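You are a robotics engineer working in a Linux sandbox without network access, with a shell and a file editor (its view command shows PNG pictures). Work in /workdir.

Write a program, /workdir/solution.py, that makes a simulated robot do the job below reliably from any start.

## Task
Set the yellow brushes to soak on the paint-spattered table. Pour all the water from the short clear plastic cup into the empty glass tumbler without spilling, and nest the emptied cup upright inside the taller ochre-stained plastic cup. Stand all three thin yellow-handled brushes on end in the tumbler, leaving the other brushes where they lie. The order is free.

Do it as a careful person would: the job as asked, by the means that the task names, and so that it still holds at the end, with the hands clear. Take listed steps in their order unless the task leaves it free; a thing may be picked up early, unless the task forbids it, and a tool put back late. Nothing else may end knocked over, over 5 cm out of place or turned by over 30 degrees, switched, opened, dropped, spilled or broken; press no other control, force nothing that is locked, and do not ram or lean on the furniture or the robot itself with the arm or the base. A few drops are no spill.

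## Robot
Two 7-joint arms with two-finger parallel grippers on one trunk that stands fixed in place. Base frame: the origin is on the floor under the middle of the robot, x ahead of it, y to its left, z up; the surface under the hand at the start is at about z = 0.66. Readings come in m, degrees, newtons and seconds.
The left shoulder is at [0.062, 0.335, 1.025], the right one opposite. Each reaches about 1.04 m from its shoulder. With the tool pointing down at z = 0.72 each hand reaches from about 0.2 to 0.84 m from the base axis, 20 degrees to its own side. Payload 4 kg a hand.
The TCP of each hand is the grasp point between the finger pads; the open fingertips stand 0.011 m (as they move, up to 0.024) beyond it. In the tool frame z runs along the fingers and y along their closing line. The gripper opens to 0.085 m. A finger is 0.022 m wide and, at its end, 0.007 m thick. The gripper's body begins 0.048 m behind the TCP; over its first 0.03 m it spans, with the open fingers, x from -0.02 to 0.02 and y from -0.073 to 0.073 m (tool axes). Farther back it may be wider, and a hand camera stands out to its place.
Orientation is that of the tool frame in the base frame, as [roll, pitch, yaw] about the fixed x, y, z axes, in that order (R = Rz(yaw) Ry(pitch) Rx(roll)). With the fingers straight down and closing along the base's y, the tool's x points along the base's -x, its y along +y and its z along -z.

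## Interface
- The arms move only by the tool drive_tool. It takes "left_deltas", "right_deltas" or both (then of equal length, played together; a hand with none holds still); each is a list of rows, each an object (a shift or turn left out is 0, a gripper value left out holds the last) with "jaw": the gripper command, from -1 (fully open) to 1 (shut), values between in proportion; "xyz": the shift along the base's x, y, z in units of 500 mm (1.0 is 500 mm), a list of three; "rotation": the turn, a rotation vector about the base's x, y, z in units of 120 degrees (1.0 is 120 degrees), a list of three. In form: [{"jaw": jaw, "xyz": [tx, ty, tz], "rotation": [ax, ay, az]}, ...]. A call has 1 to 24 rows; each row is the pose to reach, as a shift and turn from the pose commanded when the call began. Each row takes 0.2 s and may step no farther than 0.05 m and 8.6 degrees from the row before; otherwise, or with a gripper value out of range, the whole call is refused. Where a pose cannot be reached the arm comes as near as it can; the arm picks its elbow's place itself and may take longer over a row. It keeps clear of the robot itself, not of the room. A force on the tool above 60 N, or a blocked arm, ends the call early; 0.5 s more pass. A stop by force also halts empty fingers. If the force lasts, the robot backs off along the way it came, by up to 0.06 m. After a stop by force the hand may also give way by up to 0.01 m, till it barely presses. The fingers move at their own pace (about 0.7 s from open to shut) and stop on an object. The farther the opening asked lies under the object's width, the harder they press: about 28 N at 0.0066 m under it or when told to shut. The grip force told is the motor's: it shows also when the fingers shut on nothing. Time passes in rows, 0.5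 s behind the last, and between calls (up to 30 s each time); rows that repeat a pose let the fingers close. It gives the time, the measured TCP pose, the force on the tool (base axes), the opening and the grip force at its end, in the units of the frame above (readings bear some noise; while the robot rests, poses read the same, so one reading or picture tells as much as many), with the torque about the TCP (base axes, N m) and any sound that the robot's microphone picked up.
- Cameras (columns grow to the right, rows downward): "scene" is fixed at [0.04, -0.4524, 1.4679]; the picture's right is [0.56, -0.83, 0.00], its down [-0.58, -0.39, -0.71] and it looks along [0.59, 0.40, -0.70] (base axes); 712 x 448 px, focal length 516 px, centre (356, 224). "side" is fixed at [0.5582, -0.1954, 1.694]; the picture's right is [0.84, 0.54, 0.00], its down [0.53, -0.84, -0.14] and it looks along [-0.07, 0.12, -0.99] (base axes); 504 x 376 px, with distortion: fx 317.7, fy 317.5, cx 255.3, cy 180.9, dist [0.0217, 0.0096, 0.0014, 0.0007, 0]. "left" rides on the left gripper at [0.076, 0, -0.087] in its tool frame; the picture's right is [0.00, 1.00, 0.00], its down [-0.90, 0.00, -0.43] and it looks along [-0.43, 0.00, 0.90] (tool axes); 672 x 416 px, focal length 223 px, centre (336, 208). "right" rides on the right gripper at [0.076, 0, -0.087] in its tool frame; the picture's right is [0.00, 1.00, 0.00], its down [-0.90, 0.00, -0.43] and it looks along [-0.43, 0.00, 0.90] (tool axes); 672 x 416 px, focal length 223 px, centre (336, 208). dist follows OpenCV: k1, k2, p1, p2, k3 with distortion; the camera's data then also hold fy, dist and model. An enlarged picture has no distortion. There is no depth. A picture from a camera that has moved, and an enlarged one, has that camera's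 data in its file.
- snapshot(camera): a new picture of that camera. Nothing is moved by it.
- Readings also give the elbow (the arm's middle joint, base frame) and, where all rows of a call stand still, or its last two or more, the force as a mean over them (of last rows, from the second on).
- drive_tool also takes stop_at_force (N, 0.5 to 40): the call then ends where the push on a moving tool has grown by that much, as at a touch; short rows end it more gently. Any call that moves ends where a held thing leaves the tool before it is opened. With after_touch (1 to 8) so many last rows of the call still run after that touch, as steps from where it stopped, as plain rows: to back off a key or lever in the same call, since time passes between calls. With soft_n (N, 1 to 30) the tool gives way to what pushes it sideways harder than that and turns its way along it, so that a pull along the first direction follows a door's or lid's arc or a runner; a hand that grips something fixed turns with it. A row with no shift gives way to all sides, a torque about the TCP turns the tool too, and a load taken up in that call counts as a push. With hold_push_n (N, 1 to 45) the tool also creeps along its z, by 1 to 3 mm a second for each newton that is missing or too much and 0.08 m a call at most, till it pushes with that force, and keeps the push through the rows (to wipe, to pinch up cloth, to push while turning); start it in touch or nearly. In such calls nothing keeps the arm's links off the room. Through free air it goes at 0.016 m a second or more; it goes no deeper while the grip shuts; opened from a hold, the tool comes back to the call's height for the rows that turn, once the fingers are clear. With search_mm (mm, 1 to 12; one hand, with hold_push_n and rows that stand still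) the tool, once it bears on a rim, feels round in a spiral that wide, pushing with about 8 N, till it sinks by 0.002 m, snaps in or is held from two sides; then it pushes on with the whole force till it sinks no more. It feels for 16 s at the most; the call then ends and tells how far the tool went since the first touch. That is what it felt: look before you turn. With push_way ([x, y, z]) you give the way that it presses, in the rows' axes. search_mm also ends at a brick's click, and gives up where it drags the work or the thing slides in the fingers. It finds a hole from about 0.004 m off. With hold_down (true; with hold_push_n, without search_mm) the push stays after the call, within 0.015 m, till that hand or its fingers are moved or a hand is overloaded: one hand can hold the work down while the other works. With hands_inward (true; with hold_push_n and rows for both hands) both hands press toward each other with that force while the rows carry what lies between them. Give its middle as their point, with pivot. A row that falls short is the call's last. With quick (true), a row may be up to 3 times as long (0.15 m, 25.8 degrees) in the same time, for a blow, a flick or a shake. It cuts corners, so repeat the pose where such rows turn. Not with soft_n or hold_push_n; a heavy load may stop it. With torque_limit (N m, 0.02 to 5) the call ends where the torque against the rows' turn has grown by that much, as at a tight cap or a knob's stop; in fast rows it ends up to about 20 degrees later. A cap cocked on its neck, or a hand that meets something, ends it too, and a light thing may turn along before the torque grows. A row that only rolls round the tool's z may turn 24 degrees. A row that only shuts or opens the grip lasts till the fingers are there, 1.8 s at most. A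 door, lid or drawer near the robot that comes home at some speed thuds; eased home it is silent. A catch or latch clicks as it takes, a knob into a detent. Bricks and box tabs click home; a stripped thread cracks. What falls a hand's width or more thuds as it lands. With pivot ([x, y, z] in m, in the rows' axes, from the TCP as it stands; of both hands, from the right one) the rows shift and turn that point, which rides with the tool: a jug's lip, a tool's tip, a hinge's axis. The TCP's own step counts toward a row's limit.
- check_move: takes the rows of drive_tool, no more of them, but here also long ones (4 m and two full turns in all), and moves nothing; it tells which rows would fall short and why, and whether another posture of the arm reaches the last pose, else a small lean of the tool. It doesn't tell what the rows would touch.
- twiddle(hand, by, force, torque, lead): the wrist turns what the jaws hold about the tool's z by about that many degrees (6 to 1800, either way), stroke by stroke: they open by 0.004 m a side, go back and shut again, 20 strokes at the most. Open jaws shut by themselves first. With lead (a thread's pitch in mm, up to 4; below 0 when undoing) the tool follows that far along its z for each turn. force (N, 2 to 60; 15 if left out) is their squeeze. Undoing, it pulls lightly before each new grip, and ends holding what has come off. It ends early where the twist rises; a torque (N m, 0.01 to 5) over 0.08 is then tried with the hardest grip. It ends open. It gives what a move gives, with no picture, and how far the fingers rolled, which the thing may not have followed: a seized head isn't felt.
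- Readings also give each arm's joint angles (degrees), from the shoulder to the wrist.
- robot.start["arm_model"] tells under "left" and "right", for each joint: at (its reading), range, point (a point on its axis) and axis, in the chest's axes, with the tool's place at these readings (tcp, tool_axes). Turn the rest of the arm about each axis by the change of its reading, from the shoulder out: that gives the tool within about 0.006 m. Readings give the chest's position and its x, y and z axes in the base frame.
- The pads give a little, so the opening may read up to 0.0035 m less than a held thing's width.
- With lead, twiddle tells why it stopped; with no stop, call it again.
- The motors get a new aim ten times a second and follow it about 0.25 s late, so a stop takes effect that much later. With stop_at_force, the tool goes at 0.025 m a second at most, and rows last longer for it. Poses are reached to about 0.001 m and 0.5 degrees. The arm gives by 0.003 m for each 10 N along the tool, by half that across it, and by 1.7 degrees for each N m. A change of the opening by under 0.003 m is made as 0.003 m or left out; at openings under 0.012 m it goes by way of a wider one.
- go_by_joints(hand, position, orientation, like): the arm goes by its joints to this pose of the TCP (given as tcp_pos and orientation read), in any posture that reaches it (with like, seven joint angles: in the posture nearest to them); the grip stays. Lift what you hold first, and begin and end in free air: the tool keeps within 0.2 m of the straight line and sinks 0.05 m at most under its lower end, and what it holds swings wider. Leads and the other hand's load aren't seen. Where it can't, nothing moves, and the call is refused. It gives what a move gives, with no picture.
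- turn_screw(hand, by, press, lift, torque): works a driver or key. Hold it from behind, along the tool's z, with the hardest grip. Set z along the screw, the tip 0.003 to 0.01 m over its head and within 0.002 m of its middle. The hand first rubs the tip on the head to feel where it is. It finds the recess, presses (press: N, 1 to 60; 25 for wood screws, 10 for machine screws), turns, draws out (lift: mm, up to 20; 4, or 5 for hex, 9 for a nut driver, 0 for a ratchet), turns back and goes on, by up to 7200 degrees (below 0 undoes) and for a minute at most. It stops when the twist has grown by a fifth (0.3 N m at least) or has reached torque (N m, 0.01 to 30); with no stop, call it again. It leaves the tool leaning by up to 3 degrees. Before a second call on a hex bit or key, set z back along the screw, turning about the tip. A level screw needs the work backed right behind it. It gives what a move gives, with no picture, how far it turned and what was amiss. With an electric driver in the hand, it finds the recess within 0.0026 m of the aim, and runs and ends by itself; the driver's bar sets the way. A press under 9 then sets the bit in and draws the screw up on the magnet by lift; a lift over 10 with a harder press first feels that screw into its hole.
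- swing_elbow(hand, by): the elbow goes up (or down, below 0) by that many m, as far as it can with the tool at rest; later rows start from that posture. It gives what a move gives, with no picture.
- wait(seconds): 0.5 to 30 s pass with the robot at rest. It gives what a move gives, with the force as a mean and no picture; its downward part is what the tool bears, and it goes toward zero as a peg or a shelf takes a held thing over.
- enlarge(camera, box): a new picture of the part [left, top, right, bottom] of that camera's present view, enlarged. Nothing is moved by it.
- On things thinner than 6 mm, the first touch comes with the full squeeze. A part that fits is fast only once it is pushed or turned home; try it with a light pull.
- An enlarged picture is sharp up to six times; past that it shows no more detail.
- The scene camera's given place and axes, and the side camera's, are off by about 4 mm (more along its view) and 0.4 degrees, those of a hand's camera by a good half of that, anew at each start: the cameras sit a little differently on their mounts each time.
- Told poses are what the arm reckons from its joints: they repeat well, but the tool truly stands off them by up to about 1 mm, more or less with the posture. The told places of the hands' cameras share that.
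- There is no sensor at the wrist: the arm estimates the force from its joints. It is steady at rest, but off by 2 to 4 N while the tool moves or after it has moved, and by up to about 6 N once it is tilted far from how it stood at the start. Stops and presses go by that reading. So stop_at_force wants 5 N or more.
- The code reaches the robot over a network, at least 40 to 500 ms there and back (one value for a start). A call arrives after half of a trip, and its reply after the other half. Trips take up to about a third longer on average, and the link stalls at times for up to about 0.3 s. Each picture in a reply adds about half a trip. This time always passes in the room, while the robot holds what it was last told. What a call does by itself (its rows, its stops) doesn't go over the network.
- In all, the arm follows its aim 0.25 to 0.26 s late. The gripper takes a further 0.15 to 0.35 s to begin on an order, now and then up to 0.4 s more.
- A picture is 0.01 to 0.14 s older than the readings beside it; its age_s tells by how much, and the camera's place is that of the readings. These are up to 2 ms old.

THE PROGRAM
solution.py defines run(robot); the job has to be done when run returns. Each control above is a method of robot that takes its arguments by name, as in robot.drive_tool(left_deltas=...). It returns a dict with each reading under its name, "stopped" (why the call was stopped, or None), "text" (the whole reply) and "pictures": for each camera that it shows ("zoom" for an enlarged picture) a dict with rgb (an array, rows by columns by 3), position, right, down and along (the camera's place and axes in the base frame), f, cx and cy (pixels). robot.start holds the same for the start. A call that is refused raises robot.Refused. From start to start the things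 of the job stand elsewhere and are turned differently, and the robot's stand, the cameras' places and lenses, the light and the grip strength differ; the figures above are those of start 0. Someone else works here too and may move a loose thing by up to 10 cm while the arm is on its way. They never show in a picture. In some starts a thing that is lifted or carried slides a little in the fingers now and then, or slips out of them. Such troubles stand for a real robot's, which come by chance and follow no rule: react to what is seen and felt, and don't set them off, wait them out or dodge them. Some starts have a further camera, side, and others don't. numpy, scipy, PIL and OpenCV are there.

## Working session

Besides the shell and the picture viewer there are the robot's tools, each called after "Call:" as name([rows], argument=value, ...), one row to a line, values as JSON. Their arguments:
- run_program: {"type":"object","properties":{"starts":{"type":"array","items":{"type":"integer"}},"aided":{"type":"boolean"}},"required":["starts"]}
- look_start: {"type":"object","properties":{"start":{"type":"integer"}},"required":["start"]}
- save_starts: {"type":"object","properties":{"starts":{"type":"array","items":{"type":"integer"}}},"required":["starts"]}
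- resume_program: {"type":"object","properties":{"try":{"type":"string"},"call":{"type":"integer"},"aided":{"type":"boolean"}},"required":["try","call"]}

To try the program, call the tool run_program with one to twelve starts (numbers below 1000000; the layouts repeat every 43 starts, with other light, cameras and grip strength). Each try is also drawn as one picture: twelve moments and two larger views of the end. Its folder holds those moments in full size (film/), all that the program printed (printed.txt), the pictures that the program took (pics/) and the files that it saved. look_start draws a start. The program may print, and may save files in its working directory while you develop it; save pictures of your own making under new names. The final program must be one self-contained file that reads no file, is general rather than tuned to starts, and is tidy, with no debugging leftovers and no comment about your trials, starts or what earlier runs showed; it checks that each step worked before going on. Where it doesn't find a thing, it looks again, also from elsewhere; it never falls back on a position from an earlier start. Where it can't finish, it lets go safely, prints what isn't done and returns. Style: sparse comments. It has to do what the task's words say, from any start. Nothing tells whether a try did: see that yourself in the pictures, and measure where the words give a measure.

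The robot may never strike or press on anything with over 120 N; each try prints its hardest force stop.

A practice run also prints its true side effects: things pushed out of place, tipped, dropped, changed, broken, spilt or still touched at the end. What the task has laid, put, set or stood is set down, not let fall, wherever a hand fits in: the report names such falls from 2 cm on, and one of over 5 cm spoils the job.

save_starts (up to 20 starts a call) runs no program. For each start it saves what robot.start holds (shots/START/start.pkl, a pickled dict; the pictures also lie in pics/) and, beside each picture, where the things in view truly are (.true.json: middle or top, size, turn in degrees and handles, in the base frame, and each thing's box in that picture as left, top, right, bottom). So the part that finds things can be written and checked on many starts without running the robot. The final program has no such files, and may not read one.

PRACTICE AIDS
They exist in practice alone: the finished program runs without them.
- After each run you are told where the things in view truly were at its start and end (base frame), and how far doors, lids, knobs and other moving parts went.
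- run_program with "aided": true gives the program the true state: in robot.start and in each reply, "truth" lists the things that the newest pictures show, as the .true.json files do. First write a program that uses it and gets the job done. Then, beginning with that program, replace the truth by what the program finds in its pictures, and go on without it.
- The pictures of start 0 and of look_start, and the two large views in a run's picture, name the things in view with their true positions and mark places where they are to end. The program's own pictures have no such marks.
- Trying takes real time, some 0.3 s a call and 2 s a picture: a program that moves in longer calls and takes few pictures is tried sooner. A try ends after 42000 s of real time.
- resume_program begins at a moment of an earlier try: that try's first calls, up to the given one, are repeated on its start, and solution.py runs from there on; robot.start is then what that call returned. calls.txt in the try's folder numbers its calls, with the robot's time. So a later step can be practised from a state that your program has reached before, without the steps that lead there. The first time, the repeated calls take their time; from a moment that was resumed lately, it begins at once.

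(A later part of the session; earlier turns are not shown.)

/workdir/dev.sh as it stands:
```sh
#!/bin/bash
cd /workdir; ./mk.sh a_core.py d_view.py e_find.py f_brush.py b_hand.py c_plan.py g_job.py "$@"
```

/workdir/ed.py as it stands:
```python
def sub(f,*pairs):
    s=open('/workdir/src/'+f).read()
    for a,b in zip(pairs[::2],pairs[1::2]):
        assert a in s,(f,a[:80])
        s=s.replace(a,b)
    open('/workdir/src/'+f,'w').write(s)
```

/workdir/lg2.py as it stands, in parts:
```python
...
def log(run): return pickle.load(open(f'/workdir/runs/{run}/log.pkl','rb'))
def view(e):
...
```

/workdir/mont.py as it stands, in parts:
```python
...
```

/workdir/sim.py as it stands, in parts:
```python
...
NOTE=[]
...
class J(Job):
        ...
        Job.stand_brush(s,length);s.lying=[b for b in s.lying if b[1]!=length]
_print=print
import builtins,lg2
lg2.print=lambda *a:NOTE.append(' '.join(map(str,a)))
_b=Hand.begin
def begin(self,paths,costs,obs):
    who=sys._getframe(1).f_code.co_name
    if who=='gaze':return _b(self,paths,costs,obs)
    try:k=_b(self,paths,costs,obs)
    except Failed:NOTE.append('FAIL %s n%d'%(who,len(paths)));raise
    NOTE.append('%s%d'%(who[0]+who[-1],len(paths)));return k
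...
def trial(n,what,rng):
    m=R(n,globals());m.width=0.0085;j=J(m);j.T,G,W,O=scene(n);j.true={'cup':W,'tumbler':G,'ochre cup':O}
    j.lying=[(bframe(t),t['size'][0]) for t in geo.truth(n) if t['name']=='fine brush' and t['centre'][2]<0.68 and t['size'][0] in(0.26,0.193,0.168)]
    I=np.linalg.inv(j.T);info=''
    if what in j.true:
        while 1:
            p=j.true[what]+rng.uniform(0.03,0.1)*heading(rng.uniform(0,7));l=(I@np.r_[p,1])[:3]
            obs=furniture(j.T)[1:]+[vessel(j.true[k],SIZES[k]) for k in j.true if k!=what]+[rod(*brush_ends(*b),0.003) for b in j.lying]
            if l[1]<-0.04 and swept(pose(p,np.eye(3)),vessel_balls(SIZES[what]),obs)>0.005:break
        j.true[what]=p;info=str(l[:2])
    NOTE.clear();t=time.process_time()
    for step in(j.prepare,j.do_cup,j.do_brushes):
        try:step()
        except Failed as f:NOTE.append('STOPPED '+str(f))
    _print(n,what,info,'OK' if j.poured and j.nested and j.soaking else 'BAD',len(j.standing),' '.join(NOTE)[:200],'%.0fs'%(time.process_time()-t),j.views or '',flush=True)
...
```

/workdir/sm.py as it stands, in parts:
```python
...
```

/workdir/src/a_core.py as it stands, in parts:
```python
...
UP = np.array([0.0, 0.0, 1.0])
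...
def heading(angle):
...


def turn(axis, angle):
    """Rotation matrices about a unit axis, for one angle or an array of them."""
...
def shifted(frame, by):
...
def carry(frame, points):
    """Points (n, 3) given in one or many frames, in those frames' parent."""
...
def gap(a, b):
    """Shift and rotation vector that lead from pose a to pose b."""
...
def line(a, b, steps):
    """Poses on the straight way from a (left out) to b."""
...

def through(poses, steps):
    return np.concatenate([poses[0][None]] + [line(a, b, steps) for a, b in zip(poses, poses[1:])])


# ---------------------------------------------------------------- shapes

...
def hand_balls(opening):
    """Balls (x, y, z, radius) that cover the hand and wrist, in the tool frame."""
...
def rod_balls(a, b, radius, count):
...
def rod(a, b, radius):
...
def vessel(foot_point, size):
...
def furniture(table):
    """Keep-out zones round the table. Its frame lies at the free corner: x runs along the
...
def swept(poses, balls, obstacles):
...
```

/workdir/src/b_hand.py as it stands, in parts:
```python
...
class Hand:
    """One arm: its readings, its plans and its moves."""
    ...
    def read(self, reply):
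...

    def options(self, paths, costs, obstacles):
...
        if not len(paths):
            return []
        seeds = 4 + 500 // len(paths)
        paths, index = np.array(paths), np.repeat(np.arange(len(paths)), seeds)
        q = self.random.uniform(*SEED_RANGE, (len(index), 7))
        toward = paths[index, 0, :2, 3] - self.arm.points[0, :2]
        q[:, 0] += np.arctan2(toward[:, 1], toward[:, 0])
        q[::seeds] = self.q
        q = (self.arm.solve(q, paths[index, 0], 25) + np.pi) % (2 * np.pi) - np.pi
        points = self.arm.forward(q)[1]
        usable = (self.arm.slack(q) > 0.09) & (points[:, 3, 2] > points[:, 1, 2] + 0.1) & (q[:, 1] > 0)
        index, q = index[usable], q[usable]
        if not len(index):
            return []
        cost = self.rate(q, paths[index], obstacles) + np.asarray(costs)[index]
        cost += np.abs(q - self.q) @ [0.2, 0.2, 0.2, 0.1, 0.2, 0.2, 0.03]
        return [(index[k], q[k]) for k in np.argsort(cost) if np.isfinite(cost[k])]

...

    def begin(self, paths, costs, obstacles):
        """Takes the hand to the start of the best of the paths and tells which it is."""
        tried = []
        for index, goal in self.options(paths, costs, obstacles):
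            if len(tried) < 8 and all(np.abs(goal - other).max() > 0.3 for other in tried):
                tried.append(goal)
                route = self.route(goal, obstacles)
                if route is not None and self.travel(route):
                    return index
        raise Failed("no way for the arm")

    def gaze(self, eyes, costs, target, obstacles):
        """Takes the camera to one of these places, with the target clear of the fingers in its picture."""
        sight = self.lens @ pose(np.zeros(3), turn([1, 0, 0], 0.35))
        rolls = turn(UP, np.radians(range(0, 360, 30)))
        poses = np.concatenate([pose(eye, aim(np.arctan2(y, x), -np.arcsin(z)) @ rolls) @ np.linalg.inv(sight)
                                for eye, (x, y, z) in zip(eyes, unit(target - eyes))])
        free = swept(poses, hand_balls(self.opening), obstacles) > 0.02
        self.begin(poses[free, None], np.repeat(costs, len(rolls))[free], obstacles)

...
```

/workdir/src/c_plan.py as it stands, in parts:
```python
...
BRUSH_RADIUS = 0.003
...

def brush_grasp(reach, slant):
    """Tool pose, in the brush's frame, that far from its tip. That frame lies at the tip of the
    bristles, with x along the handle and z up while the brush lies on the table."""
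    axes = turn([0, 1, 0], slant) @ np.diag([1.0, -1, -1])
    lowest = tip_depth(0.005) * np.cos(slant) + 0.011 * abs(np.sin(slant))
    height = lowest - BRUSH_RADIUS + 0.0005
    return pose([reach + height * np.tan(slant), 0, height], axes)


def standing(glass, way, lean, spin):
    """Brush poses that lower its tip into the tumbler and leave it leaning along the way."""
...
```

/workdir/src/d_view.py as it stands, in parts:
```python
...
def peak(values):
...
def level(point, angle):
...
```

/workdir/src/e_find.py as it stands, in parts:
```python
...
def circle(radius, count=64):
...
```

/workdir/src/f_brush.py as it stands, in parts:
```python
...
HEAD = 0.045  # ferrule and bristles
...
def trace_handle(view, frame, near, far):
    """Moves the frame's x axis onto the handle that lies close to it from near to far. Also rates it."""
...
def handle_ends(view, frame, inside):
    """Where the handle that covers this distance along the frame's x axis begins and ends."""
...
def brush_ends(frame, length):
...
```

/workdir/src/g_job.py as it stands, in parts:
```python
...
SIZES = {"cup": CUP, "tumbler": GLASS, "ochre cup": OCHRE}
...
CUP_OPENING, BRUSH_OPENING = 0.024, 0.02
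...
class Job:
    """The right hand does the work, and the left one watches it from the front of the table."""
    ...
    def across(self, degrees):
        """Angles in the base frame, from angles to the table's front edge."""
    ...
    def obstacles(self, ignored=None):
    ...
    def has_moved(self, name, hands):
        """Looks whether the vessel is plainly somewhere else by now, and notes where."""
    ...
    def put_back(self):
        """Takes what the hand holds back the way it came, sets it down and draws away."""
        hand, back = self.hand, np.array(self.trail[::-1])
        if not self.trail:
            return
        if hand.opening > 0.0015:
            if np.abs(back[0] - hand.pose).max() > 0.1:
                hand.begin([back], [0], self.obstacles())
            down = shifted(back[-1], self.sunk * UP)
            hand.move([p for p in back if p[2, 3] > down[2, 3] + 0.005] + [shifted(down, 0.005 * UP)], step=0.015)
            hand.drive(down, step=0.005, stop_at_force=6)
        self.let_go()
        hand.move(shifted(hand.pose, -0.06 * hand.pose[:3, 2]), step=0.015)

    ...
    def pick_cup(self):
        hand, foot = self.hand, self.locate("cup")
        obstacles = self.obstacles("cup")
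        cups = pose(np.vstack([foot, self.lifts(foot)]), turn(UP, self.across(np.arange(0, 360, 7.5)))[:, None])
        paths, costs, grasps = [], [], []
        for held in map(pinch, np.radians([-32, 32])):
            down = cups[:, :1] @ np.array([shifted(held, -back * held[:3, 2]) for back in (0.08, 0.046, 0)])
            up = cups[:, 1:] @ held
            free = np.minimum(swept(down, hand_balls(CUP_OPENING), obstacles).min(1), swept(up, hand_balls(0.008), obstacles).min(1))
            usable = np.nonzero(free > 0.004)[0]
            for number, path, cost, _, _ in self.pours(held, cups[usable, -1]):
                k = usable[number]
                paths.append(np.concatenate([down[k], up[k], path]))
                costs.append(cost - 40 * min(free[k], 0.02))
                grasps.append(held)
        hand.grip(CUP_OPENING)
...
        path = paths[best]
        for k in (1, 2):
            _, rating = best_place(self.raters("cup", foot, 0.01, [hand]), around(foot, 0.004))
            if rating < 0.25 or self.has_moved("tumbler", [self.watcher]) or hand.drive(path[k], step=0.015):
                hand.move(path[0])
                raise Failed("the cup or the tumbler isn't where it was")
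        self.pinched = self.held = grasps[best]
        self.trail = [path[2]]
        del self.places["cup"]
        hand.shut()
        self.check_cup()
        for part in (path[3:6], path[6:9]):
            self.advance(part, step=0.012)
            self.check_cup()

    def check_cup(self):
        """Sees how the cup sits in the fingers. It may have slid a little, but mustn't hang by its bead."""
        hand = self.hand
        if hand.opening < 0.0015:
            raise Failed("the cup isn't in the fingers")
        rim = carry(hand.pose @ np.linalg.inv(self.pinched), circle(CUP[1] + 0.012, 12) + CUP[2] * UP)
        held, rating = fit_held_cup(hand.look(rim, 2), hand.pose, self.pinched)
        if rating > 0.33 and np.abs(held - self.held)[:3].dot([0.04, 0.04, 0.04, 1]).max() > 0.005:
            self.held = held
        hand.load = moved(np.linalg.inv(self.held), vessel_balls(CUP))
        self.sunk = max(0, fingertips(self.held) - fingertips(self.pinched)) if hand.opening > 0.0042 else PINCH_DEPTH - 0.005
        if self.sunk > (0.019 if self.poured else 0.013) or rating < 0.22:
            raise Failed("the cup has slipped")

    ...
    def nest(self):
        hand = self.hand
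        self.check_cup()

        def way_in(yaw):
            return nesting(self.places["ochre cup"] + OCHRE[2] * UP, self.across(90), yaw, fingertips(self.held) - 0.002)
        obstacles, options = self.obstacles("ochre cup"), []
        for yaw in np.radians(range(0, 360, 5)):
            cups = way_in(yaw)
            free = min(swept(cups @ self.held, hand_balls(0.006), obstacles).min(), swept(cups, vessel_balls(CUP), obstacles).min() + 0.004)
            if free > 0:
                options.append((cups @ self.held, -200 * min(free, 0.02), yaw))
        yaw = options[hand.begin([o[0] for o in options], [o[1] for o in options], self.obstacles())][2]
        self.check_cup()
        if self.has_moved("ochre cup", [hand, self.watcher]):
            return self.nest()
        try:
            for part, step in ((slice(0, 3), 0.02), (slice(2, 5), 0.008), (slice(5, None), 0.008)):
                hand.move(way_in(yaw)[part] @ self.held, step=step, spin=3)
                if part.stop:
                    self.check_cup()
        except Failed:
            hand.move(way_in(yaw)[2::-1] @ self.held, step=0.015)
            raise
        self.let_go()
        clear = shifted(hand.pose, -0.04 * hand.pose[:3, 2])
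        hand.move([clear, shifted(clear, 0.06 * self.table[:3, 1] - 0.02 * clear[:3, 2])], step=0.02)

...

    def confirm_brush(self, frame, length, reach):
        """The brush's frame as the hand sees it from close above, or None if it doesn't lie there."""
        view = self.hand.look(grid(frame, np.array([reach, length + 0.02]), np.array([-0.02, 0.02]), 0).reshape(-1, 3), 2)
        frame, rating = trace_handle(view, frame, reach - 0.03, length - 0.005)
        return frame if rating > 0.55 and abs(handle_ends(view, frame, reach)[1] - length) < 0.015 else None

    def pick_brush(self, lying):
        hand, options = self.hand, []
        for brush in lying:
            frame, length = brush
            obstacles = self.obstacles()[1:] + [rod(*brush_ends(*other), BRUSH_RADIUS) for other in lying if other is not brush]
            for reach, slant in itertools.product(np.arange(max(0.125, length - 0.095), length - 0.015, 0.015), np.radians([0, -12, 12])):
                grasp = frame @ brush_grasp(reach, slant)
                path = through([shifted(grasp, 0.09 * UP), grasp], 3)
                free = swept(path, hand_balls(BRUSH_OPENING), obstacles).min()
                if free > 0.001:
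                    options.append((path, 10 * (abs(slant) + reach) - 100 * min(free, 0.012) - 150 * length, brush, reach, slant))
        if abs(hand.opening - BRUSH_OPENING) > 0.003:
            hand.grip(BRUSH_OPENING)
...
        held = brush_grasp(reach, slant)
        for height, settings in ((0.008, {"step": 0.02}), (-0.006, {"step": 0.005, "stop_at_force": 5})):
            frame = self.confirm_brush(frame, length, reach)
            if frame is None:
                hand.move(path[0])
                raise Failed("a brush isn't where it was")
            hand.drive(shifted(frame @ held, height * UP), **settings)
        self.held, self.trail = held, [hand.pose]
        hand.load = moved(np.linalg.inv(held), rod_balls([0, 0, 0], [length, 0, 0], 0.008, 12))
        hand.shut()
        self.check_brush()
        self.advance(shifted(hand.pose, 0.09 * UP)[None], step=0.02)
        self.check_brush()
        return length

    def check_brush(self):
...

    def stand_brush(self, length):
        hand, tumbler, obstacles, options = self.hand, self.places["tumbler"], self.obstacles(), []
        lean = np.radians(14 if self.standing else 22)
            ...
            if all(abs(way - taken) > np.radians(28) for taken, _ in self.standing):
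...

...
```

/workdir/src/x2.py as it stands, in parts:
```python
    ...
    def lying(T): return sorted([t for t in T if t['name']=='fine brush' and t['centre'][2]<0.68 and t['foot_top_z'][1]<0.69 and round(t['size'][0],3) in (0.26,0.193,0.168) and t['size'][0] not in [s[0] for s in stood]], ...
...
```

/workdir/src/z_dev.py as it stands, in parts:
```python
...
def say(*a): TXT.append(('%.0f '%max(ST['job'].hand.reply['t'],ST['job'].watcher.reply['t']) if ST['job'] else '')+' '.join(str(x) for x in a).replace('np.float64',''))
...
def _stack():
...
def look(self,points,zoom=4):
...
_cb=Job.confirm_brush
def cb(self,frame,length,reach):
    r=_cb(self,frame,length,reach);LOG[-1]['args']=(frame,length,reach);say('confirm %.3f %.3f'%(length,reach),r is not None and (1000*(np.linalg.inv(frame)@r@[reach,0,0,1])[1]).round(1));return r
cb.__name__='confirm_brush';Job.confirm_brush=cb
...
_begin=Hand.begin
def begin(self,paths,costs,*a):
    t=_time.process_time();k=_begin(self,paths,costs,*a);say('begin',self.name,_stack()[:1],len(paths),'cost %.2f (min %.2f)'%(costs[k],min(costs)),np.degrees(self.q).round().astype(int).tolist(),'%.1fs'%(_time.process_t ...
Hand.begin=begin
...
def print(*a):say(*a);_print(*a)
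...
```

```bash
cd /workdir && cat > t26.py <<'E'
from sim import *
from sim import _print as P
_s=J.stand_brush
def sb(self,length):
    P('len',length,'held',self.held[:3,3],self.held[:3,2],'standing',[(round(np.degrees(w-self.across(0))),l) for w,l in self.standing])
    obs=self.obstacles();lean=np.radians(14 if self.standing else 22)
    if self.standing:
      for way in range(-110,91,20):
        o=[]
        for spin in range(-40,41,20):
            path=standing(self.places['tumbler'],self.across(way),lean,np.radians(spin))@self.held
            path=np.concatenate([path,shifted(path[-1:],0.01*UP-0.05*path[-1,:3,2])])
            R=np.array([swept(path,hand_balls(BRUSH_OPENING),[ob]) for ob in obs]);o.append('%4d(o%d@%d)'%(1000*R.min(),*peak(-R)))
        P(way,*o)
      sys.exit()
    _s(self,length)
J.stand_brush=sb
trial(int(sys.argv[1]),'none',None)
E
OMP_NUM_THREADS=1 python3 t26.py 5
```

```text
len 0.26 held [0.165 0.    0.022] [ 0.  0. -1.] standing []
len 0.193 held [0.12  0.    0.023] [ 0.208  0.    -0.978] standing [(10, 0.26)]
-110 -165(o14@5)  -80(o14@5)   -9(o28@4)   -3(o18@5)  -40(o18@4)
-90  -81(o14@5)  -10(o28@4)    1(o18@5)  -26(o18@4)  -43(o18@4)
-70   -9(o28@3)   -2(o18@5)  -22(o18@4)  -29(o18@4)  -43(o18@4)
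-50  -15(o18@5)  -26(o18@4)  -25(o18@4)  -29(o18@4)  -38(o21@5)
-30  -40(o18@4)  -29(o18@4)  -25(o18@4)  -36(o21@5)  -14(o12@5)
-10  -43(o18@4)  -29(o18@4)  -36(o21@5)  -10(o12@5)  -50(o12@5)
10  -43(o18@4)  -37(o21@5)   -8(o12@5)  -49(o12@5)  -39(o2@4)
30  -38(o21@5)   -9(o12@5)  -49(o12@5)  -36(o8@5) -103(o26@3)
50  -13(o12@5)  -50(o12@5)  -35(o8@5) -101(o8@5) -125(o8@5)
70  -50(o12@5)  -35(o8@5) -100(o8@5) -123(o8@5) -111(o3@4)
90  -39(o2@4) -100(o8@5) -122(o8@5) -104(o3@4)  -60(o13@4)
```

```bash
cd /workdir && python3 - <<'E'
from ed import sub
s=open('src/g_job.py').read()
a=s.index('    def stand_brush(self');b=s.index('        self.check_brush()\n        if self.has_moved("tumbler", [self.watcher]):')
s=s[:a]+'''    def stands(self, held):
        """Ways to stand the brush in the tumbler and to draw away from it, as (tool path, cost, way)."""
        ways = [way for way in self.across(range(-120, 121, 10))
                if all(abs(way - taken) > np.radians(28) for taken, _ in self.standing)]
        angles = np.array(list(itertools.product(ways, np.radians([14, 22]), np.radians(range(-60, 61, 20)))))
        paths = np.array([standing(self.places["tumbler"], *row) for row in angles]) @ held
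        paths = np.concatenate([paths, shifted(paths[:, -1:], 0.01 * UP - 0.05 * paths[:, -1:, :3, 2])], 1)
        free = swept(paths, hand_balls(BRUSH_OPENING), self.obstacles()).min(1)
        best = self.across(-10), np.radians(14 if self.standing else 22), 0
        costs = np.abs(angles - best) @ [1, 6, 1.5] - 100 * np.minimum(free, 0.015)
        return [(paths[k], costs[k], angles[k, 0]) for k in np.nonzero(free > 0.004)[0]]

    def stand_brush(self, length):
        hand = self.hand
        path, _, way = hand.begin(self.stands(self.held), self.obstacles())
'''+s[b:]
s=s.replace('''                if free > 0.001:
                    options.append((path, 10 * (abs(slant) + reach) - 100 * min(free, 0.012) - 150 * length, brush, reach, slant))
''','''                if free > 0.001:
                    cost = 10 * (abs(slant) + reach) - 100 * min(free, 0.012) - 150 * length
                    options.append((path, cost + 50 / (1 + len(self.stands(held))), brush, reach, held))
''').replace('''                grasp = frame @ brush_grasp(reach, slant)
                path = through([shifted(grasp, 0.09 * UP), grasp], 3)
''','''                held = brush_grasp(reach, slant)
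                path = shifted(np.array([frame @ held] * 4), np.linspace(0.09 * UP, 0, 4))
''').replace('''        path, _, (frame, length), reach, slant = options[hand.begin([o[0] for o in options], [o[1] for o in options], self.obstacles())]
        held = brush_grasp(reach, slant)
''','''        path, _, (frame, length), reach, held = hand.begin(options, self.obstacles())
''').replace('''yaw = options[hand.begin([o[0] for o in options], [o[1] for o in options], self.obstacles())][2]''','''_, _, yaw = hand.begin(options, self.obstacles())''')
s=s.replace('''        paths, costs, grasps = [], [], []
''','''        options = []
''').replace('''                paths.append(np.concatenate([down[k], up[k], path]))
                costs.append(cost - 40 * min(free[k], 0.02))
                grasps.append(held)
''','''                options.append((np.concatenate([down[k], up[k], path]), cost - 40 * min(free[k], 0.02), held))
''').replace('''        best = hand.begin(paths, costs, self.obstacles())
        path = paths[best]
''','''        path, _, held = hand.begin(options, self.obstacles())
''').replace('self.held = grasps[best]','self.held = held').replace('hand.begin([back], [0], self.obstacles())','hand.begin([(back, 0)], self.obstacles())')
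open('src/g_job.py','w').write(s)
sub('b_hand.py','''    def begin(self, paths, costs, obstacles):
        """Takes the hand to the start of the best of the paths and tells which it is."""
        tried = []
        for index, goal in self.options(paths, costs, obstacles):
''','''    def begin(self, options, obstacles):
        """Of options that begin with a tool path and a cost, gives the best, with the hand at its start."""
        tried = []
        for option, goal in self.postures(options, obstacles):
''','''                    return index
''','''                    return option
''','''    def options(self, paths, costs, obstacles):
        """Ways to follow the tool paths, as (path number, first posture), the cheapest first."""
        if not len(paths):
            return []
        seeds = 4 + 500 // len(paths)
        paths, index = np.array(paths), np.repeat(np.arange(len(paths)), seeds)
''','''    def postures(self, options, obstacles):
        """The options with postures from which their paths can be followed, the cheapest first."""
        if not options:
            return []
        seeds = 4 + 500 // len(options)
        paths, costs = (np.array([option[k] for option in options]) for k in (0, 1))
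        index = np.repeat(np.arange(len(options)), seeds)
''','np.asarray(costs)[index]','costs[index]','return [(index[k], q[k]) for k','return [(options[index[k]], q[k]) for k','self.begin(poses[free, None], np.repeat(costs, len(rolls))[free], obstacles)','self.begin(list(zip(poses[free, None], np.repeat(costs, len(rolls))[free])), obstacles)')
sub('a_core.py','''def through(poses, steps):
    return np.concatenate([poses[0][None]] + [line(a, b, steps) for a, b in zip(poses, poses[1:])])


''','')
sub('z_dev.py','''def begin(self,paths,costs,*a):
    t=_time.process_time();k=_begin(self,paths,costs,*a);say('begin',self.name,_stack()[:1],len(paths),'cost %.2f (min %.2f)'%(costs[k],min(costs)),''','''def begin(self,opts,*a):
    t=_time.process_time();k=_begin(self,opts,*a);say('begin',self.name,_stack()[:1],len(opts),'cost %.2f (min %.2f)'%(k[1],min(o[1] for o in opts)),''')
s=open('sim.py').read()
s=s.replace('paths,costs,obs','paths,obs')
open('sim.py','w').write(s)
E
grep -n "through" src/[a-g]_*.py
export OMP_NUM_THREADS=1; (python3 sim.py none 'range(0,33,2)' > /tmp/a.txt 2>&1 & python3 sim.py none 'range(1,33,2)' > /tmp/b.txt 2>&1; wait); cat /tmp/a.txt /tmp/b.txt
```

```text
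src/a_core.py:214:        """Postures (n, steps, 7) along the paths, and whether each path is reached throughout."""
0 none  OK 3 pp117 nt14 ph30 sh173 ph18 sh89 ph6 sh52 15s 
2 none  OK 3 pp102 nt14 ph32 sh173 ph14 sh76 ph6 sh51 14s 
4 none  OK 3 pp98 nt14 ph34 sh173 ph16 sh92 ph4 sh65 15s 
6 none  OK 3 pp284 nt14 ph29 sh173 ph11 sh92 ph3 sh58 13s 
8 none  OK 3 pp193 nt14 ph29 sh181 ph14 sh74 ph6 sh46 14s 
10 none  OK 3 pp111 nt14 ph36 sh173 ph18 sh90 ph6 sh56 15s 
12 none  OK 3 pp134 nt14 ph29 sh151 ph11 sh91 ph3 sh53 13s 
14 none  OK 3 pp92 nt14 ph36 sh172 ph18 sh86 ph6 sh54 15s 
16 none  OK 3 pp172 nt14 ph36 sh173 ph18 sh92 ph6 sh58 15s 
18 none  OK 3 pp168 nt11 ph32 sh181 ph14 sh74 ph6 sh45 15s 
20 none  OK 3 pp255 nt14 ph30 sh184 ph13 sh95 ph5 sh61 13s 
22 none  OK 3 pp848 nt11 ph34 sh177 ph16 sh69 ph4 sh50 16s 
24 none  OK 3 pp86 nt14 ph34 sh173 ph16 sh89 ph4 sh63 15s 
26 none  OK 3 pp113 nt14 ph29 sh174 ph11 sh86 ph3 sh66 14s 
28 none  OK 3 pp392 nt14 ph20 sh108 ph9 sh78 ph1 sh35 16s 
30 none  OK 3 pp695 nt11 ph23 sh201 ph14 sh104 ph6 sh76 13s 
32 none  OK 3 pp685 nt14 ph26 sh168 ph14 sh91 ph6 sh59 x 23s 
1 none  OK 3 pp111 nt14 ph26 sh171 ph15 sh85 ph6 sh60 14s 
3 none  OK 3 pp147 nt14 ph30 sh168 ph12 sh82 ph4 sh52 13s 
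5 none  OK 3 pp123 nt14 ph33 sh150 ph15 sh58 ph3 sh38 17s 
7 none  OK 3 pp634 nt14 ph33 sh193 ph18 sh83 ph6 sh54 16s 
9 none  OK 3 pp192 nt14 ph31 sh182 ph14 sh96 ph6 sh62 14s 
11 none  OK 3 pp269 nt14 ph30 sh173 ph12 sh75 ph4 sh36 15s 
13 none  OK 3 pp151 nt14 ph30 sh170 ph12 sh80 ph4 sh57 13s 
15 none  OK 3 pp163 nt14 ph20 sh184 ph2 sh116 ph4 sh52 11s 
17 none  OK 3 pp104 nt14 ph30 sh178 ph12 sh89 ph4 sh51 14s 
19 none  OK 3 pp199 nt14 ph34 sh173 ph16 sh89 ph4 sh56 14s 
21 none  OK 3 x pp103 nt14 ph19 sh128 ph14 x sh81 ph6 x sh56 25s 
23 none  OK 3 pp102 nt14 ph28 sh173 ph10 sh76 ph2 sh29 13s 
25 none  OK 3 pp102 nt14 ph30 sh173 ph12 sh92 ph4 sh58 13s 
27 none  OK 3 pp107 nt14 ph32 sh173 ph14 sh92 ph6 sh58 15s 
29 none  OK 3 pp169 nt14 ph30 sh155 ph14 sh75 ph6 sh42 14s 
31 none  OK 3 pp107 nt14 ph36 sh173 ph18 sh76 ph6 sh54 14s 
```

```bash
cd /workdir && python3 - <<'E'
s=open('sim.py').read()
s=s.replace("    NOTE.clear();","""    if what=='brush':
        k=rng.integers(3);F,L=j.lying[k]
        while 1:
            H=shifted(F@level((L/2,0),rng.uniform(-0.5,0.5))@level((-L/2,0),0),rng.uniform(0.03,0.1)*heading(rng.uniform(0,7)));l=(I@H@[L/2,0,0,1])[:3]
            obs=furniture(j.T)[1:]+[vessel(j.true[c],SIZES[c]) for c in j.true]+[rod(*brush_ends(*b),0.003) for b in j.lying if b[1]!=L]
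            if l[1]<-0.02 and l[0]>0.02 and swept(H,rod_balls([0,0,0],[L,0,0],0.003,30),obs)>0.005:break
        j.lying[k]=(H,L);info=str(L)+str(l[:2])
    NOTE.clear();""")
open('sim.py','w').write(s)
E
export OMP_NUM_THREADS=1; (python3 sim.py tumbler 'range(0,33)' > /tmp/a.txt 2>&1 & python3 sim.py cup 'range(0,33)' > /tmp/b.txt 2>&1; wait); grep -c OK /tmp/a.txt /tmp/b.txt; grep -hE "BAD|FAIL|Trying|LIMIT" /tmp/a.txt /tmp/b.txt | cut -c1-150
```

```text
/tmp/a.txt:29
/tmp/b.txt:33
0 tumbler [ 0.392 -0.21 ] BAD 0 FAIL pick_cup n21 Trying again: no way for the arm FAIL pick_cup n21 Trying again: no way for the arm FAIL pick_cup n2
4 tumbler [ 0.236 -0.122] BAD 2 pp958 nt11 ph13 sh112 ph12 sh67 FAIL pick_brush n0 Trying again: no way for the arm FAIL pick_brush n0 Trying again: n
LIMIT right [  95.   86.   82.  110.  -53.   31. -175.]
LIMIT right [  96.   89.   84.  109.  -51.   33. -177.]
LIMIT right [  97.   92.   85.  107.  -49.   35. -179.]
LIMIT right [  97.   94.   86.  106.  -48.   37. -181.]
LIMIT right [  98.   95.   86.  106.  -48.   37. -181.]
LIMIT right [  98.   95.   87.  105.  -47.   38. -182.]
LIMIT right [  98.   97.   88.  104.  -46.   39. -183.]
LIMIT right [  99.   99.   89.  103.  -44.   41. -184.]
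LIMIT right [  99.  102.   90.  101.  -42.   43. -186.]
LIMIT right [ 100.  104.   90.  100.  -41.   45. -187.]
LIMIT right [ 100.  106.   91.   99.  -39.   46. -188.]
LIMIT right [ 100.  108.   92.   97.  -37.   48. -189.]
LIMIT right [ 100.  110.   92.   96.  -36.   50. -190.]
LIMIT right [ 101.  112.   93.   94.  -34.   51. -191.]
LIMIT right [ 101.  113.   94.   93.  -33.   53. -192.]
LIMIT right [ 101.  114.   94.   92.  -32.   54. -192.]
LIMIT right [ 101.  115.   94.   91.  -31.   54. -192.]
LIMIT right [ 101.  116.   94.   91.  -31.   55. -193.]
LIMIT right [ 101.  117.   95.   90.  -30.   56. -193.]
LIMIT right [ 101.  118.   95.   88.  -28.   57. -193.]
LIMIT right [ 101.  120.   96.   87.  -27.   59. -194.]
LIMIT right [ 101.  122.   96.   85.  -26.   60. -194.]
LIMIT right [ 101.  123.   96.   84.  -24.   61. -195.]
LIMIT right [ 100.  125.   97.   83.  -23.   62. -195.]
LIMIT right [ 100.  126.   97.   81.  -21.   64. -195.]
LIMIT right [ 100.  127.   98.   80.  -20.   65. -195.]
LIMIT right [ 100.  129.   98.   79.  -19.   66. -195.]
LIMIT right [ 100.  130.   98.   78.  -18.   67. -195.]
LIMIT right [ 100.  130.   98.   77.  -17.   67. -195.]
LIMIT right [ 100.  129.   98.   78.  -18.   66. -195.]
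LIMIT right [ 100.  127.   98.   80.  -20.   65. -195.]
LIMIT right [ 100.  124.   97.   83.  -23.   62. -195.]
LIMIT right [ 101.  121.   96.   86.  -26.   59. -194.]
LIMIT right [ 101.  118.   95.   89.  -29.   57. -193.]
LIMIT right [ 101.  114.   94.   92.  -32.   54. -192.]
LIMIT right [ 100.  110.   93.   95.  -35.   50. -190.]
LIMIT right [ 100.  106.   91.   98.  -38.   47. -188.]
LIMIT right [  99.  102.   90.  101.  -42.   43. -186.]
LIMIT right [  98.   97.   88.  104.  -45.   39. -183.]
LIMIT right [  97.   92.   85.  107.  -49.   35. -179.]
LIMIT right [  95.   86.   82.  110.  -53.   31. -175.]
13 tumbler [ 0.331 -0.176] OK 3 pp79 Trying again: no way to pour from here pp79 nt14 ph33 sh166 ph15 sh72 ph4 sh42 17s 
21 tumbler [ 0.372 -0.22 ] OK 3 x FAIL pick_cup n17 Trying again: no way for the arm pp17 nt14 ph23 x sh128 ph18 sh74 ph6 sh57 24s 
26 tumbler [ 0.25 -0.14] BAD 2 pp869 nt11 ph10 sh175 ph3 sh90 FAIL pick_brush n0 Trying again: no way for the arm FAIL pick_brush n0 Trying again: no 
27 tumbler [ 0.394 -0.214] BAD 0 FAIL pick_cup n20 Trying again: no way for the arm FAIL pick_cup n20 Trying again: no way for the arm FAIL pick_cup n
```

```bash
cd /workdir && for r in runs/011_* runs/009_* runs/010_*; do python3 lg.py ${r#runs/} 2>/dev/null; done | cut -c1-200; cat > mv.py <<'E'
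from lg2 import *
for d in sorted(glob.glob('runs/%s_*'%sys.argv[1])):
    last={}
    for e in log(d[5:]):
        for t in e['truth']:
            if t['name'] in('plastic water cup','brush glass','ochre-stained cup') or t['name']=='fine brush' and t['size'][0] in(0.26,0.193,0.168):
                k=(t['name'],t['size'][0] if t['name']=='fine brush' else '');c=np.array(t['centre'])
                if k in last and np.linalg.norm(c-last[k][0])>0.006 and abs(c[2]-last[k][0][2])<0.002 and (c[2]<0.715 or 'ochre' in k[0]):print(d[5:],*k,last[k][1],(e['tag'][0],e['t']),(c-last[k][0])[:2],'yaw',last[k][2],t['yaw'])
                last[k]=(c,(e['tag'][0],e['t']),t['yaw'])
E
python3 mv.py '01[256]'
```

```text
011_start12 ('fine brush', 0.26) moved between ('prebrush', 115.5) and ('lowbrush', 118.0) [0.042 0.034 0.   ] yaw -135.0 -135.0
011_start28 ('ochre-stained cup', 0) moved between ('above', 74.7) and ('in', 78.6) [0.004 0.01  0.   ] yaw -90.0 -103.0
011_start3 ('ochre-stained cup', 0) moved between ('above', 90.5) and ('in', 94.5) [-0.001 -0.006  0.   ] yaw -135.0 -126.0
011_start6 ('fine brush', 0.26) moved between ('prebrush', 109.9) and ('lowbrush', 112.5) [0.017 0.025 0.   ] yaw -135.0 -135.0
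011_start8 ('ochre-stained cup', 0) moved between ('Lprenest', 69.3) and ('above', 71.9) [-0.014 -0.031  0.001] yaw -135.0 -126.0
011_start9 ('fine brush', 0.193) moved between ('prebrush', 126.9) and ('lowbrush', 128.9) [-0.004  0.088  0.   ] yaw -135.0 -139.0
015_start21 plastic water cup  ('has_moved', 79.5) ('check_cup', 84.2) [ 0.008 -0.002] yaw -90.0 -105.0
015_start8 plastic water cup  ('has_moved', 66.9) ('check_cup', 70.9) [ 0.006 -0.001] yaw 139.0 129.0
015_start8 fine brush 0.26 ('confirm_brush', 141.0) ('confirm_brush', 143.2) [-0.004 -0.054] yaw -135.0 -134.0
```

```bash
cd /workdir && export OMP_NUM_THREADS=1; (python3 sim.py brush 'range(0,33)' > /tmp/a.txt 2>&1 & SEED=100 python3 sim.py brush 'range(0,33)' > /tmp/b.txt 2>&1; wait); grep -c OK /tmp/a.txt /tmp/b.txt; grep -hE "BAD|FAIL|Trying" /tmp/a.txt /tmp/b.txt | cut -c1-150; grep -c LIMIT /tmp/a.txt /tmp/b.txt
```

```text
/tmp/a.txt:31
/tmp/b.txt:30
4 brush 0.168[ 0.242 -0.207] BAD 2 pp98 nt14 ph31 sh173 ph12 sh92 FAIL pick_brush n0 Trying again: no way for the arm FAIL pick_brush n0 Trying again:
17 brush 0.168[ 0.228 -0.254] BAD 2 pp104 nt14 ph28 sh178 ph9 sh89 FAIL pick_brush n0 Trying again: no way for the arm FAIL pick_brush n0 Trying again
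0 brush 0.168[ 0.166 -0.301] BAD 2 pp117 nt14 ph24 sh173 ph12 sh80 FAIL pick_brush n0 Trying again: no way for the arm FAIL pick_brush n0 Trying again
21 brush 0.26[ 0.142 -0.133] BAD 1 x pp103 nt14 ph6 x sh143 FAIL pick_brush n0 Trying again: no way for the arm FAIL pick_brush n0 Trying again: no wa
29 brush 0.193[ 0.12  -0.213] BAD 1 pp169 nt14 ph16 sh155 FAIL pick_brush n0 Trying again: no way for the arm FAIL pick_brush n0 Trying again: no way 
/tmp/a.txt:0
/tmp/b.txt:0
```

```bash
cd /workdir && python3 - <<'E'
from ed import sub
sub('c_plan.py','''def brush_grasp(reach, slant):
    """Tool pose, in the brush's frame, that far from its tip. That frame lies at the tip of the
    bristles, with x along the handle and z up while the brush lies on the table."""
    axes = turn([0, 1, 0], slant) @ np.diag([1.0, -1, -1])
''','''def brush_grasp(reach, slant, facing):
    """Tool pose, in the brush's frame, that far from its tip, with the camera toward the butt (1) or the tip (-1).
    That frame lies at the tip of the bristles, with x along the handle and z up while the brush lies on the table."""
    axes = turn([0, 1, 0], slant) @ np.diag([facing, -facing, -1.0])
''')
s=open('src/g_job.py').read()
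a=s.index('    def confirm_brush(self');b=s.index('        if abs(hand.opening - BRUSH_OPENING)')
s=s[:a]+'''    def confirm_brush(self, frame, reach, end):
        """The brush's frame as the hand sees it from close above, or None if its handle doesn't end where it did."""
        view = self.hand.look(np.vstack([carry(frame, circle(0.02, 4) + (x, 0, 0)) for x in (reach, end)]), 2)
        way = np.sign(end - reach)
        frame, rating = trace_handle(view, frame, *sorted((reach - 0.03 * way, end - 0.005 * way)))
        return frame if rating > 0.55 and abs(handle_ends(view, frame, reach)[int(way > 0)] - end) < 0.015 else None

    def brush_grasps(self, lying):
        """Ways to take one of the brushes, as (tool path, cost, brush, grasp, reach, end of the handle in view)."""
        obstacles, fingers = self.obstacles()[1:], hand_balls(BRUSH_OPENING)
        for brush, slant, facing in itertools.product(lying, np.radians([0, -12, 12, -24]), (1, -1)):
            frame, length = brush
            others = [rod(*brush_ends(*other), BRUSH_RADIUS) for other in lying if other is not brush]
            end = length if facing > 0 else HEAD
            for reach in np.arange(0.11, length - 0.015, 0.015):
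                held = brush_grasp(reach, slant, facing)
                path = shifted(np.array([frame @ held] * 4), np.linspace(0.09 * UP, 0, 4))
                free = swept(path, fingers, obstacles).min()
                if abs(end - reach) < 0.097 and free > 0.002:
                    free = min(free, 0.012, swept(path, fingers, obstacles[:1] + others).min())
                    cost = 10 * abs(slant) + 30 * abs(reach - 0.128) - facing - 100 * free + 10 * (free < 0) - 150 * length
                    yield path, cost + 50 / (1 + len(self.stands(held))), brush, held, reach, end

    def pick_brush(self, lying):
        hand = self.hand
'''+s[b:]
s=s.replace('path, _, (frame, length), reach, held = hand.begin(options, self.obstacles())','path, _, (frame, length), held, reach, end = hand.begin(list(self.brush_grasps(lying)), self.obstacles())').replace('self.confirm_brush(frame, length, reach)','self.confirm_brush(frame, reach, end)')
open('src/g_job.py','w').write(s)
sub('z_dev.py','''def cb(self,frame,length,reach):
    r=_cb(self,frame,length,reach);LOG[-1]['args']=(frame,length,reach);say('confirm %.3f %.3f'%(length,reach)''','''def cb(self,frame,reach,end):
    r=_cb(self,frame,reach,end);LOG[-1]['args']=(frame,reach,end);say('confirm %.3f %.3f'%(end,reach)''','''_print=print
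''','''_send=Hand.send
def send(self,poses,opening=None,**k):
    r=_send(self,poses,opening,**k);a,b=gap(self.pose,poses[-1])
    if not r and (np.linalg.norm(a)>0.003 or np.linalg.norm(b)>0.026):say('SHORT',_stack()[:1],(1000*a).round(1),np.degrees(b).round(1),np.degrees(self.q).round())
    return r
Hand.send=send
_bo=Job.pour
def pour(self):
    shift,spin=gap(self.hand.pose,np.array([shifted(self.hand.pose,(x,0,0)) for x in(0.01,0.02,1.0)]))
    for n in(2,3):
        r=self.robot.check_move(**{self.hand.name+'_deltas':[{"xyz":(s/0.5).tolist()} for s in shift[:n]]});say('CHECK',{k:v for k,v in r.items() if k not in self.hand.reply or k in('text','stopped')})
    return _bo(self)
Job.pour=pour
_print=print
''')
s=open('sm.py').read().replace("STOP|","STOP|SHORT|");open('sm.py','w').write(s)
E
export OMP_NUM_THREADS=1; (python3 sim.py brush '[4,17,0,23]' > /tmp/a.txt 2>&1 & SEED=100 python3 sim.py brush '[0,21,29,28]' > /tmp/b.txt 2>&1; wait); cut -c1-150 /tmp/a.txt /tmp/b.txt; python3 sim.py tumbler '[4,26]' | cut -c1-150
```

```text
4 brush 0.168[ 0.242 -0.207] OK 3 pp98 nt14 ph80 sh179 ph42 sh92 ph10 sh25 23s 
17 brush 0.168[ 0.228 -0.254] BAD 2 pp104 nt14 ph61 sh174 ph25 sh95 FAIL pick_brush n0 Trying again: no way for the arm FAIL pick_brush n0 Trying agai
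0 brush 0.168[ 0.19 -0.25] OK 3 pp117 nt14 ph76 sh176 ph47 sh80 ph15 sh62 23s 
23 brush 0.26[ 0.167 -0.086] OK 3 pp102 nt14 ph81 sh164 ph45 sh92 ph17 sh58 25s 
0 brush 0.168[ 0.166 -0.301] BAD 2 pp117 nt14 ph61 sh176 ph32 sh80 FAIL pick_brush n0 Trying again: no way for the arm FAIL pick_brush n0 Trying again
21 brush 0.26[ 0.142 -0.133] OK 3 x pp103 nt14 ph77 x sh171 ph52 sh93 ph24 x sh59 41s 
29 brush 0.193[ 0.12  -0.213] OK 3 pp169 nt14 ph87 sh158 ph54 sh75 ph24 sh39 28s 
28 brush 0.168[ 0.178 -0.175] OK 3 pp392 nt14 ph58 sh113 ph33 x sh79 ph14 sh28 26s 
4 tumbler [ 0.236 -0.122] OK 3 pp958 nt11 ph46 sh143 ph29 sh68 ph10 sh12 21s 
26 tumbler [ 0.25 -0.14] OK 3 pp869 nt11 ph48 sh176 ph21 sh45 ph4 sh8 21s 
```

```bash
cd /workdir && ./dev.sh z_dev.py
```

```text
(no output)
```

Call:
run_program(starts=[32,5], aided=true)

```text
start 32: the program ran to its end; ended at 44 s after 17 calls; force stops 0; side effects: none; picture: runs/017_start32/film.png
truly, at the start (base frame, m): plastic water cup middle [0.569, 0.255, 0.699], turned 97.0 degrees; brush glass middle [0.476, 0.259, 0.71], turned 85.0 degrees; ochre-stained cup middle [0.8, 0.155, 0.796], turned -90.0 degrees; fine brush middle [0.42, 0.1, 0.663], turned -90.0 degrees; fine brush middle [0.485, 0.09, 0.663], turned -90.0 degrees; fine brush middle [0.523, 0.069, 0.663], turned -98.0 degrees; grape slat middle [0.429, 0.559, 0.98], turned 0.0 degrees; pale lily slat middle [0.341, 0.559, 0.981], turned 0.0 degrees; square-headed lily slat middle [0.256, 0.559, 0.982], turned 0.0 degrees; coppered lily slat middle [0.174, 0.559, 0.979], turned 0.0 degrees; water lily slat middle [0.095, 0.559, 0.979], turned 0.0 degrees; picture card middle [0.738, 0.318, 0.845], turned -90.0 degrees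; fine brush middle [0.73, 0.273, 0.849], turned 77.0 degrees; rinsing mug middle [0.51, 0.424, 0.696], turned 135.0 degrees; oval painted panel middle [0.822, 0.306, 1.15], turned -90.0 degrees; paint rag middle [0.433, 0.356, 0.678], its own corners [[0.351, 0.341, 0.658], [0.486, 0.314, 0.662], [0.51, 0.36, 0.664], [0.38, 0.394, 0.661]], 35% lying open
truly, at the end (base frame, m): plastic water cup middle [0.569, 0.255, 0.699], turned 97.0 degrees; brush glass middle [0.476, 0.259, 0.71], turned 85.0 degrees; ochre-stained cup middle [0.8, 0.155, 0.796], turned -90.0 degrees; fine brush middle [0.42, 0.1, 0.663], turned -90.0 degrees; fine brush middle [0.485, 0.09, 0.663], turned -90.0 degrees; fine brush middle [0.523, 0.069, 0.663], turned -98.0 degrees; fine brush middle [0.73, 0.273, 0.849], turned 77.0 degrees; picture card middle [0.738, 0.318, 0.845], turned -90.0 degrees; waterfall panel middle [0.823, -0.066, 1.274], turned -90.0 degrees; paint rag middle [0.433, 0.356, 0.678], its own corners [[0.351, 0.341, 0.658], [0.486, 0.314, 0.662], [0.51, 0.36, 0.664], [0.38, 0.394, 0.661]], 35% lying open; green earth pot lid middle [0.746, 0.156, 0.736], turned -88.0 degrees; violet pot lid middle [0.746, 0.097, 0.736], turned -91.0 degrees; wicker basket middle [0.742, 0.312, 0.792], turned -88.0 degrees; dark blue pot lid middle [0.746, 0.233, 0.736], turned -92.0 degrees; oval painted panel middle [0.822, 0.306, 1.15], turned -90.0 degrees; fine brush middle [0.659, 0.077, 0.662], turned 94.0 degrees
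EXC ValueError('The truth value of an array with more than one element is ambiguous. Use a.any() or a.all()')

start 5: the program ran to its end; ended at 398 s after 225 calls; force stops 0; side effects: none; picture: runs/017_start5/film.png
truly, at the start (base frame, m): plastic water cup middle [0.552, -0.198, 0.699], turned -135.0 degrees; brush glass middle [0.471, -0.112, 0.71], turned 79.0 degrees; ochre-stained cup middle [0.605, -0.385, 0.796], turned -135.0 degrees; fine brush middle [0.334, -0.146, 0.663], turned 48.0 degrees; fine brush middle [0.324, -0.218, 0.663], turned 48.0 degrees; fine brush middle [0.394, -0.292, 0.663], turned -170.0 degrees; waterfall panel middle [0.465, -0.557, 1.274], turned -135.0 degrees; grape slat middle [0.628, 0.163, 0.98], turned -45.0 degrees; pale lily slat middle [0.566, 0.225, 0.981], turned -45.0 degrees; round painted panel middle [0.364, -0.669, 0.82], turned -135.0 degrees; oval painted panel middle [0.728, -0.294, 1.15], turned -135.0 degrees; dark green pot lid middle [0.441, -0.472, 0.736], turned -137.0 degrees; square-headed lily slat middle [0.506, 0.285, 0.982], turned -45.0 degrees; burnt umber pot lid middle [0.484, -0.515, 0.736], turned -134.0 degrees; red ochre pot lid middle [0.483, -0.43, 0.736], turned -134.0 degrees; fine brush middle [0.53, -0.47, 0.742], turned 51.0 degrees
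truly, at the end (base frame, m): plastic water cup middle [0.59, -0.386, 0.808], turned -178.0 degrees; brush glass middle [0.471, -0.112, 0.71], turned 79.0 degrees; ochre-stained cup middle [0.59, -0.386, 0.796], turned -138.0 degrees; fine brush middle [0.51, -0.128, 0.782], turned 156.0 degrees; fine brush middle [0.488, -0.106, 0.757], turned -167.0 degrees; fine brush middle [0.457, -0.127, 0.745], turned 85.0 degrees; oval painted panel middle [0.728, -0.294, 1.15], turned -135.0 degrees; fine brush middle [0.638, -0.252, 0.849], turned 32.0 degrees; picture card middle [0.676, -0.226, 0.845], turned -135.0 degrees; square-headed lily slat middle [0.506, 0.285, 0.982], turned -45.0 degrees; coppered lily slat middle [0.448, 0.343, 0.979], turned -45.0 degrees; grape slat middle [0.628, 0.163, 0.98], turned -45.0 degrees; pale lily slat middle [0.566, 0.225, 0.981], turned -45.0 degrees; water lily slat middle [0.392, 0.399, 0.979], turned -45.0 degrees; fine brush middle [0.73, -0.271, 0.849], turned 44.0 degrees; wicker basket middle [0.675, -0.234, 0.792], turned -133.0 degrees
Done: pouring the water
Not done: nesting the cup
Done: standing the brushes
```

```bash
cd /workdir; tail -12 runs/017_start32/say.txt; python3 sm.py 017; grep -E "CHECK|nest|fit_held" runs/017_start5/say.txt | cut -c1-700; python3 lg2.py 017_start5 | tr ' ' '\n' | sed -n 24,36p | tr '\n' ' '
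```

```text
        ~~~~^^^^^^^^^^^^^^^
  File "solution.py", line 1267, in run
    step()
    ~~~~^^
  File "solution.py", line 1258, in prepare
    self.settle_cameras()
    ~~~~~~~~~~~~~~~~~~~^^
  File "solution.py", line 919, in settle_cameras
    if route and hand.travel(route):
       ^^^^^
ValueError: The truth value of an array with more than one element is ambiguous. Use a.any() or a.all()

017_start5 loca<prepa 0.57/3 loca<pick_ 0.57/0 pick<empty 0.54/0 has_<pick_ 1.16/2 held 0.46/2 sunk 8.40/0 has_<bring 1.13/2 has_<nest 0.51/1 sees<do_cu 0.32/2 has_<surve 0.89/2 has_<stand 0.94/2 mv 0.00 cnt ['4']
      24 DRIFT 0.0010999999999999899
      217 REFUSED go_by_joints it found no way there; nothing moved
      217 REFUSED go_by_joints it found no way there; nothing moved
      370 REFUSED go_by_joints it found no way there; nothing moved
      397 Not done: nesting the cup
017_start32  mv 0.00 cnt []
      ValueError: The truth value of an array with more than one element is ambiguous. Use a.any() or a.all()
85 best_place pick_cup<empty_and_nest n25 q0.60 err 0.2
88 best_place pick_cup<empty_and_nest n25 q0.54 err 0.2
92 fit_held_cup check_cup<pick_cup q0.50 w0.0084 sunk -0.4 err 0.5
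94 fit_held_cup check_cup<pick_cup q0.52 w0.0084 sunk -0.3 err 0.6
97 fit_held_cup check_cup<pick_cup q0.55 w0.0084 sunk 0.1 err 0.9
97 CHECK {'stopped': None, 'text': 'every row is in reach', 'every row is in reach': ''}
97 CHECK {'stopped': None, 'text': 'right hand would fall short: row 3 (row 3: joint 4 at its end (1 is at the shoulder); short by 0.589 m and 0.0 degrees; no clear posture reaches the last pose from here)', 'right hand would fall short': 'row 3 (row 3: joint 4 at its end (1 is at the shoulder); short by 0.589 m and 0.0 degrees; no clear posture reaches the last pose from here)'}
101 fit_held_cup check_cup<bring_cup_over q0.47 w0.0084 sunk -0.8 err 0.7
105 fit_held_cup check_cup<pour q0.52 w0.0084 sunk -0.1 err 0.8
108 fit_held_cup check_cup<pour q0.55 w0.0084 sunk -0.2 err 0.6
112 fit_held_cup check_cup<pour q0.52 w0.0084 sunk -0.3 err 0.9
115 fit_held_cup check_cup<pour q0.47 w0.0084 sunk -0.9 err 1.1
122 fit_held_cup check_cup<nest q0.46 w0.0084 sunk -0.7 err 2.0
135 begin right ['nest'] 16 cost -1.63 (min -1.63) [21, 42, -39, 121, 76, 92, -4] 0.7s
135 fit_held_cup check_cup<nest q0.55 w0.0084 sunk -0.4 err 1.5
135 best_place has_moved<nest n25 q0.51 err 0.9
135 best_place has_moved<nest n12321 q0.51 err 0.9
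138 fit_held_cup check_cup<nest q0.51 w0.0084 sunk -0.3 err 1.9
140 fit_held_cup check_cup<nest q0.49 w0.0084 sunk -0.7 err 2.0
157 best_place sees_nested<do_cup n1859 q0.35 err 1.5
160 best_place sees_nested<do_cup n1859 q0.32 err 1.3
170 best_place sees_nested<do_cup n1859 q0.33 err 1.5
397 Not done: nesting the cup
23:check_cup@115 24:check_cup@122 25:check_cup@135 26:has_moved@135 27:has_movedL@135 28:check_cup@138 29:check_cup@140 30:sees_nested@157 31:sees_nested@160 32:sees_nested@170 33:has_movedL@177 34:surveyL@177 35:survey@177 
```

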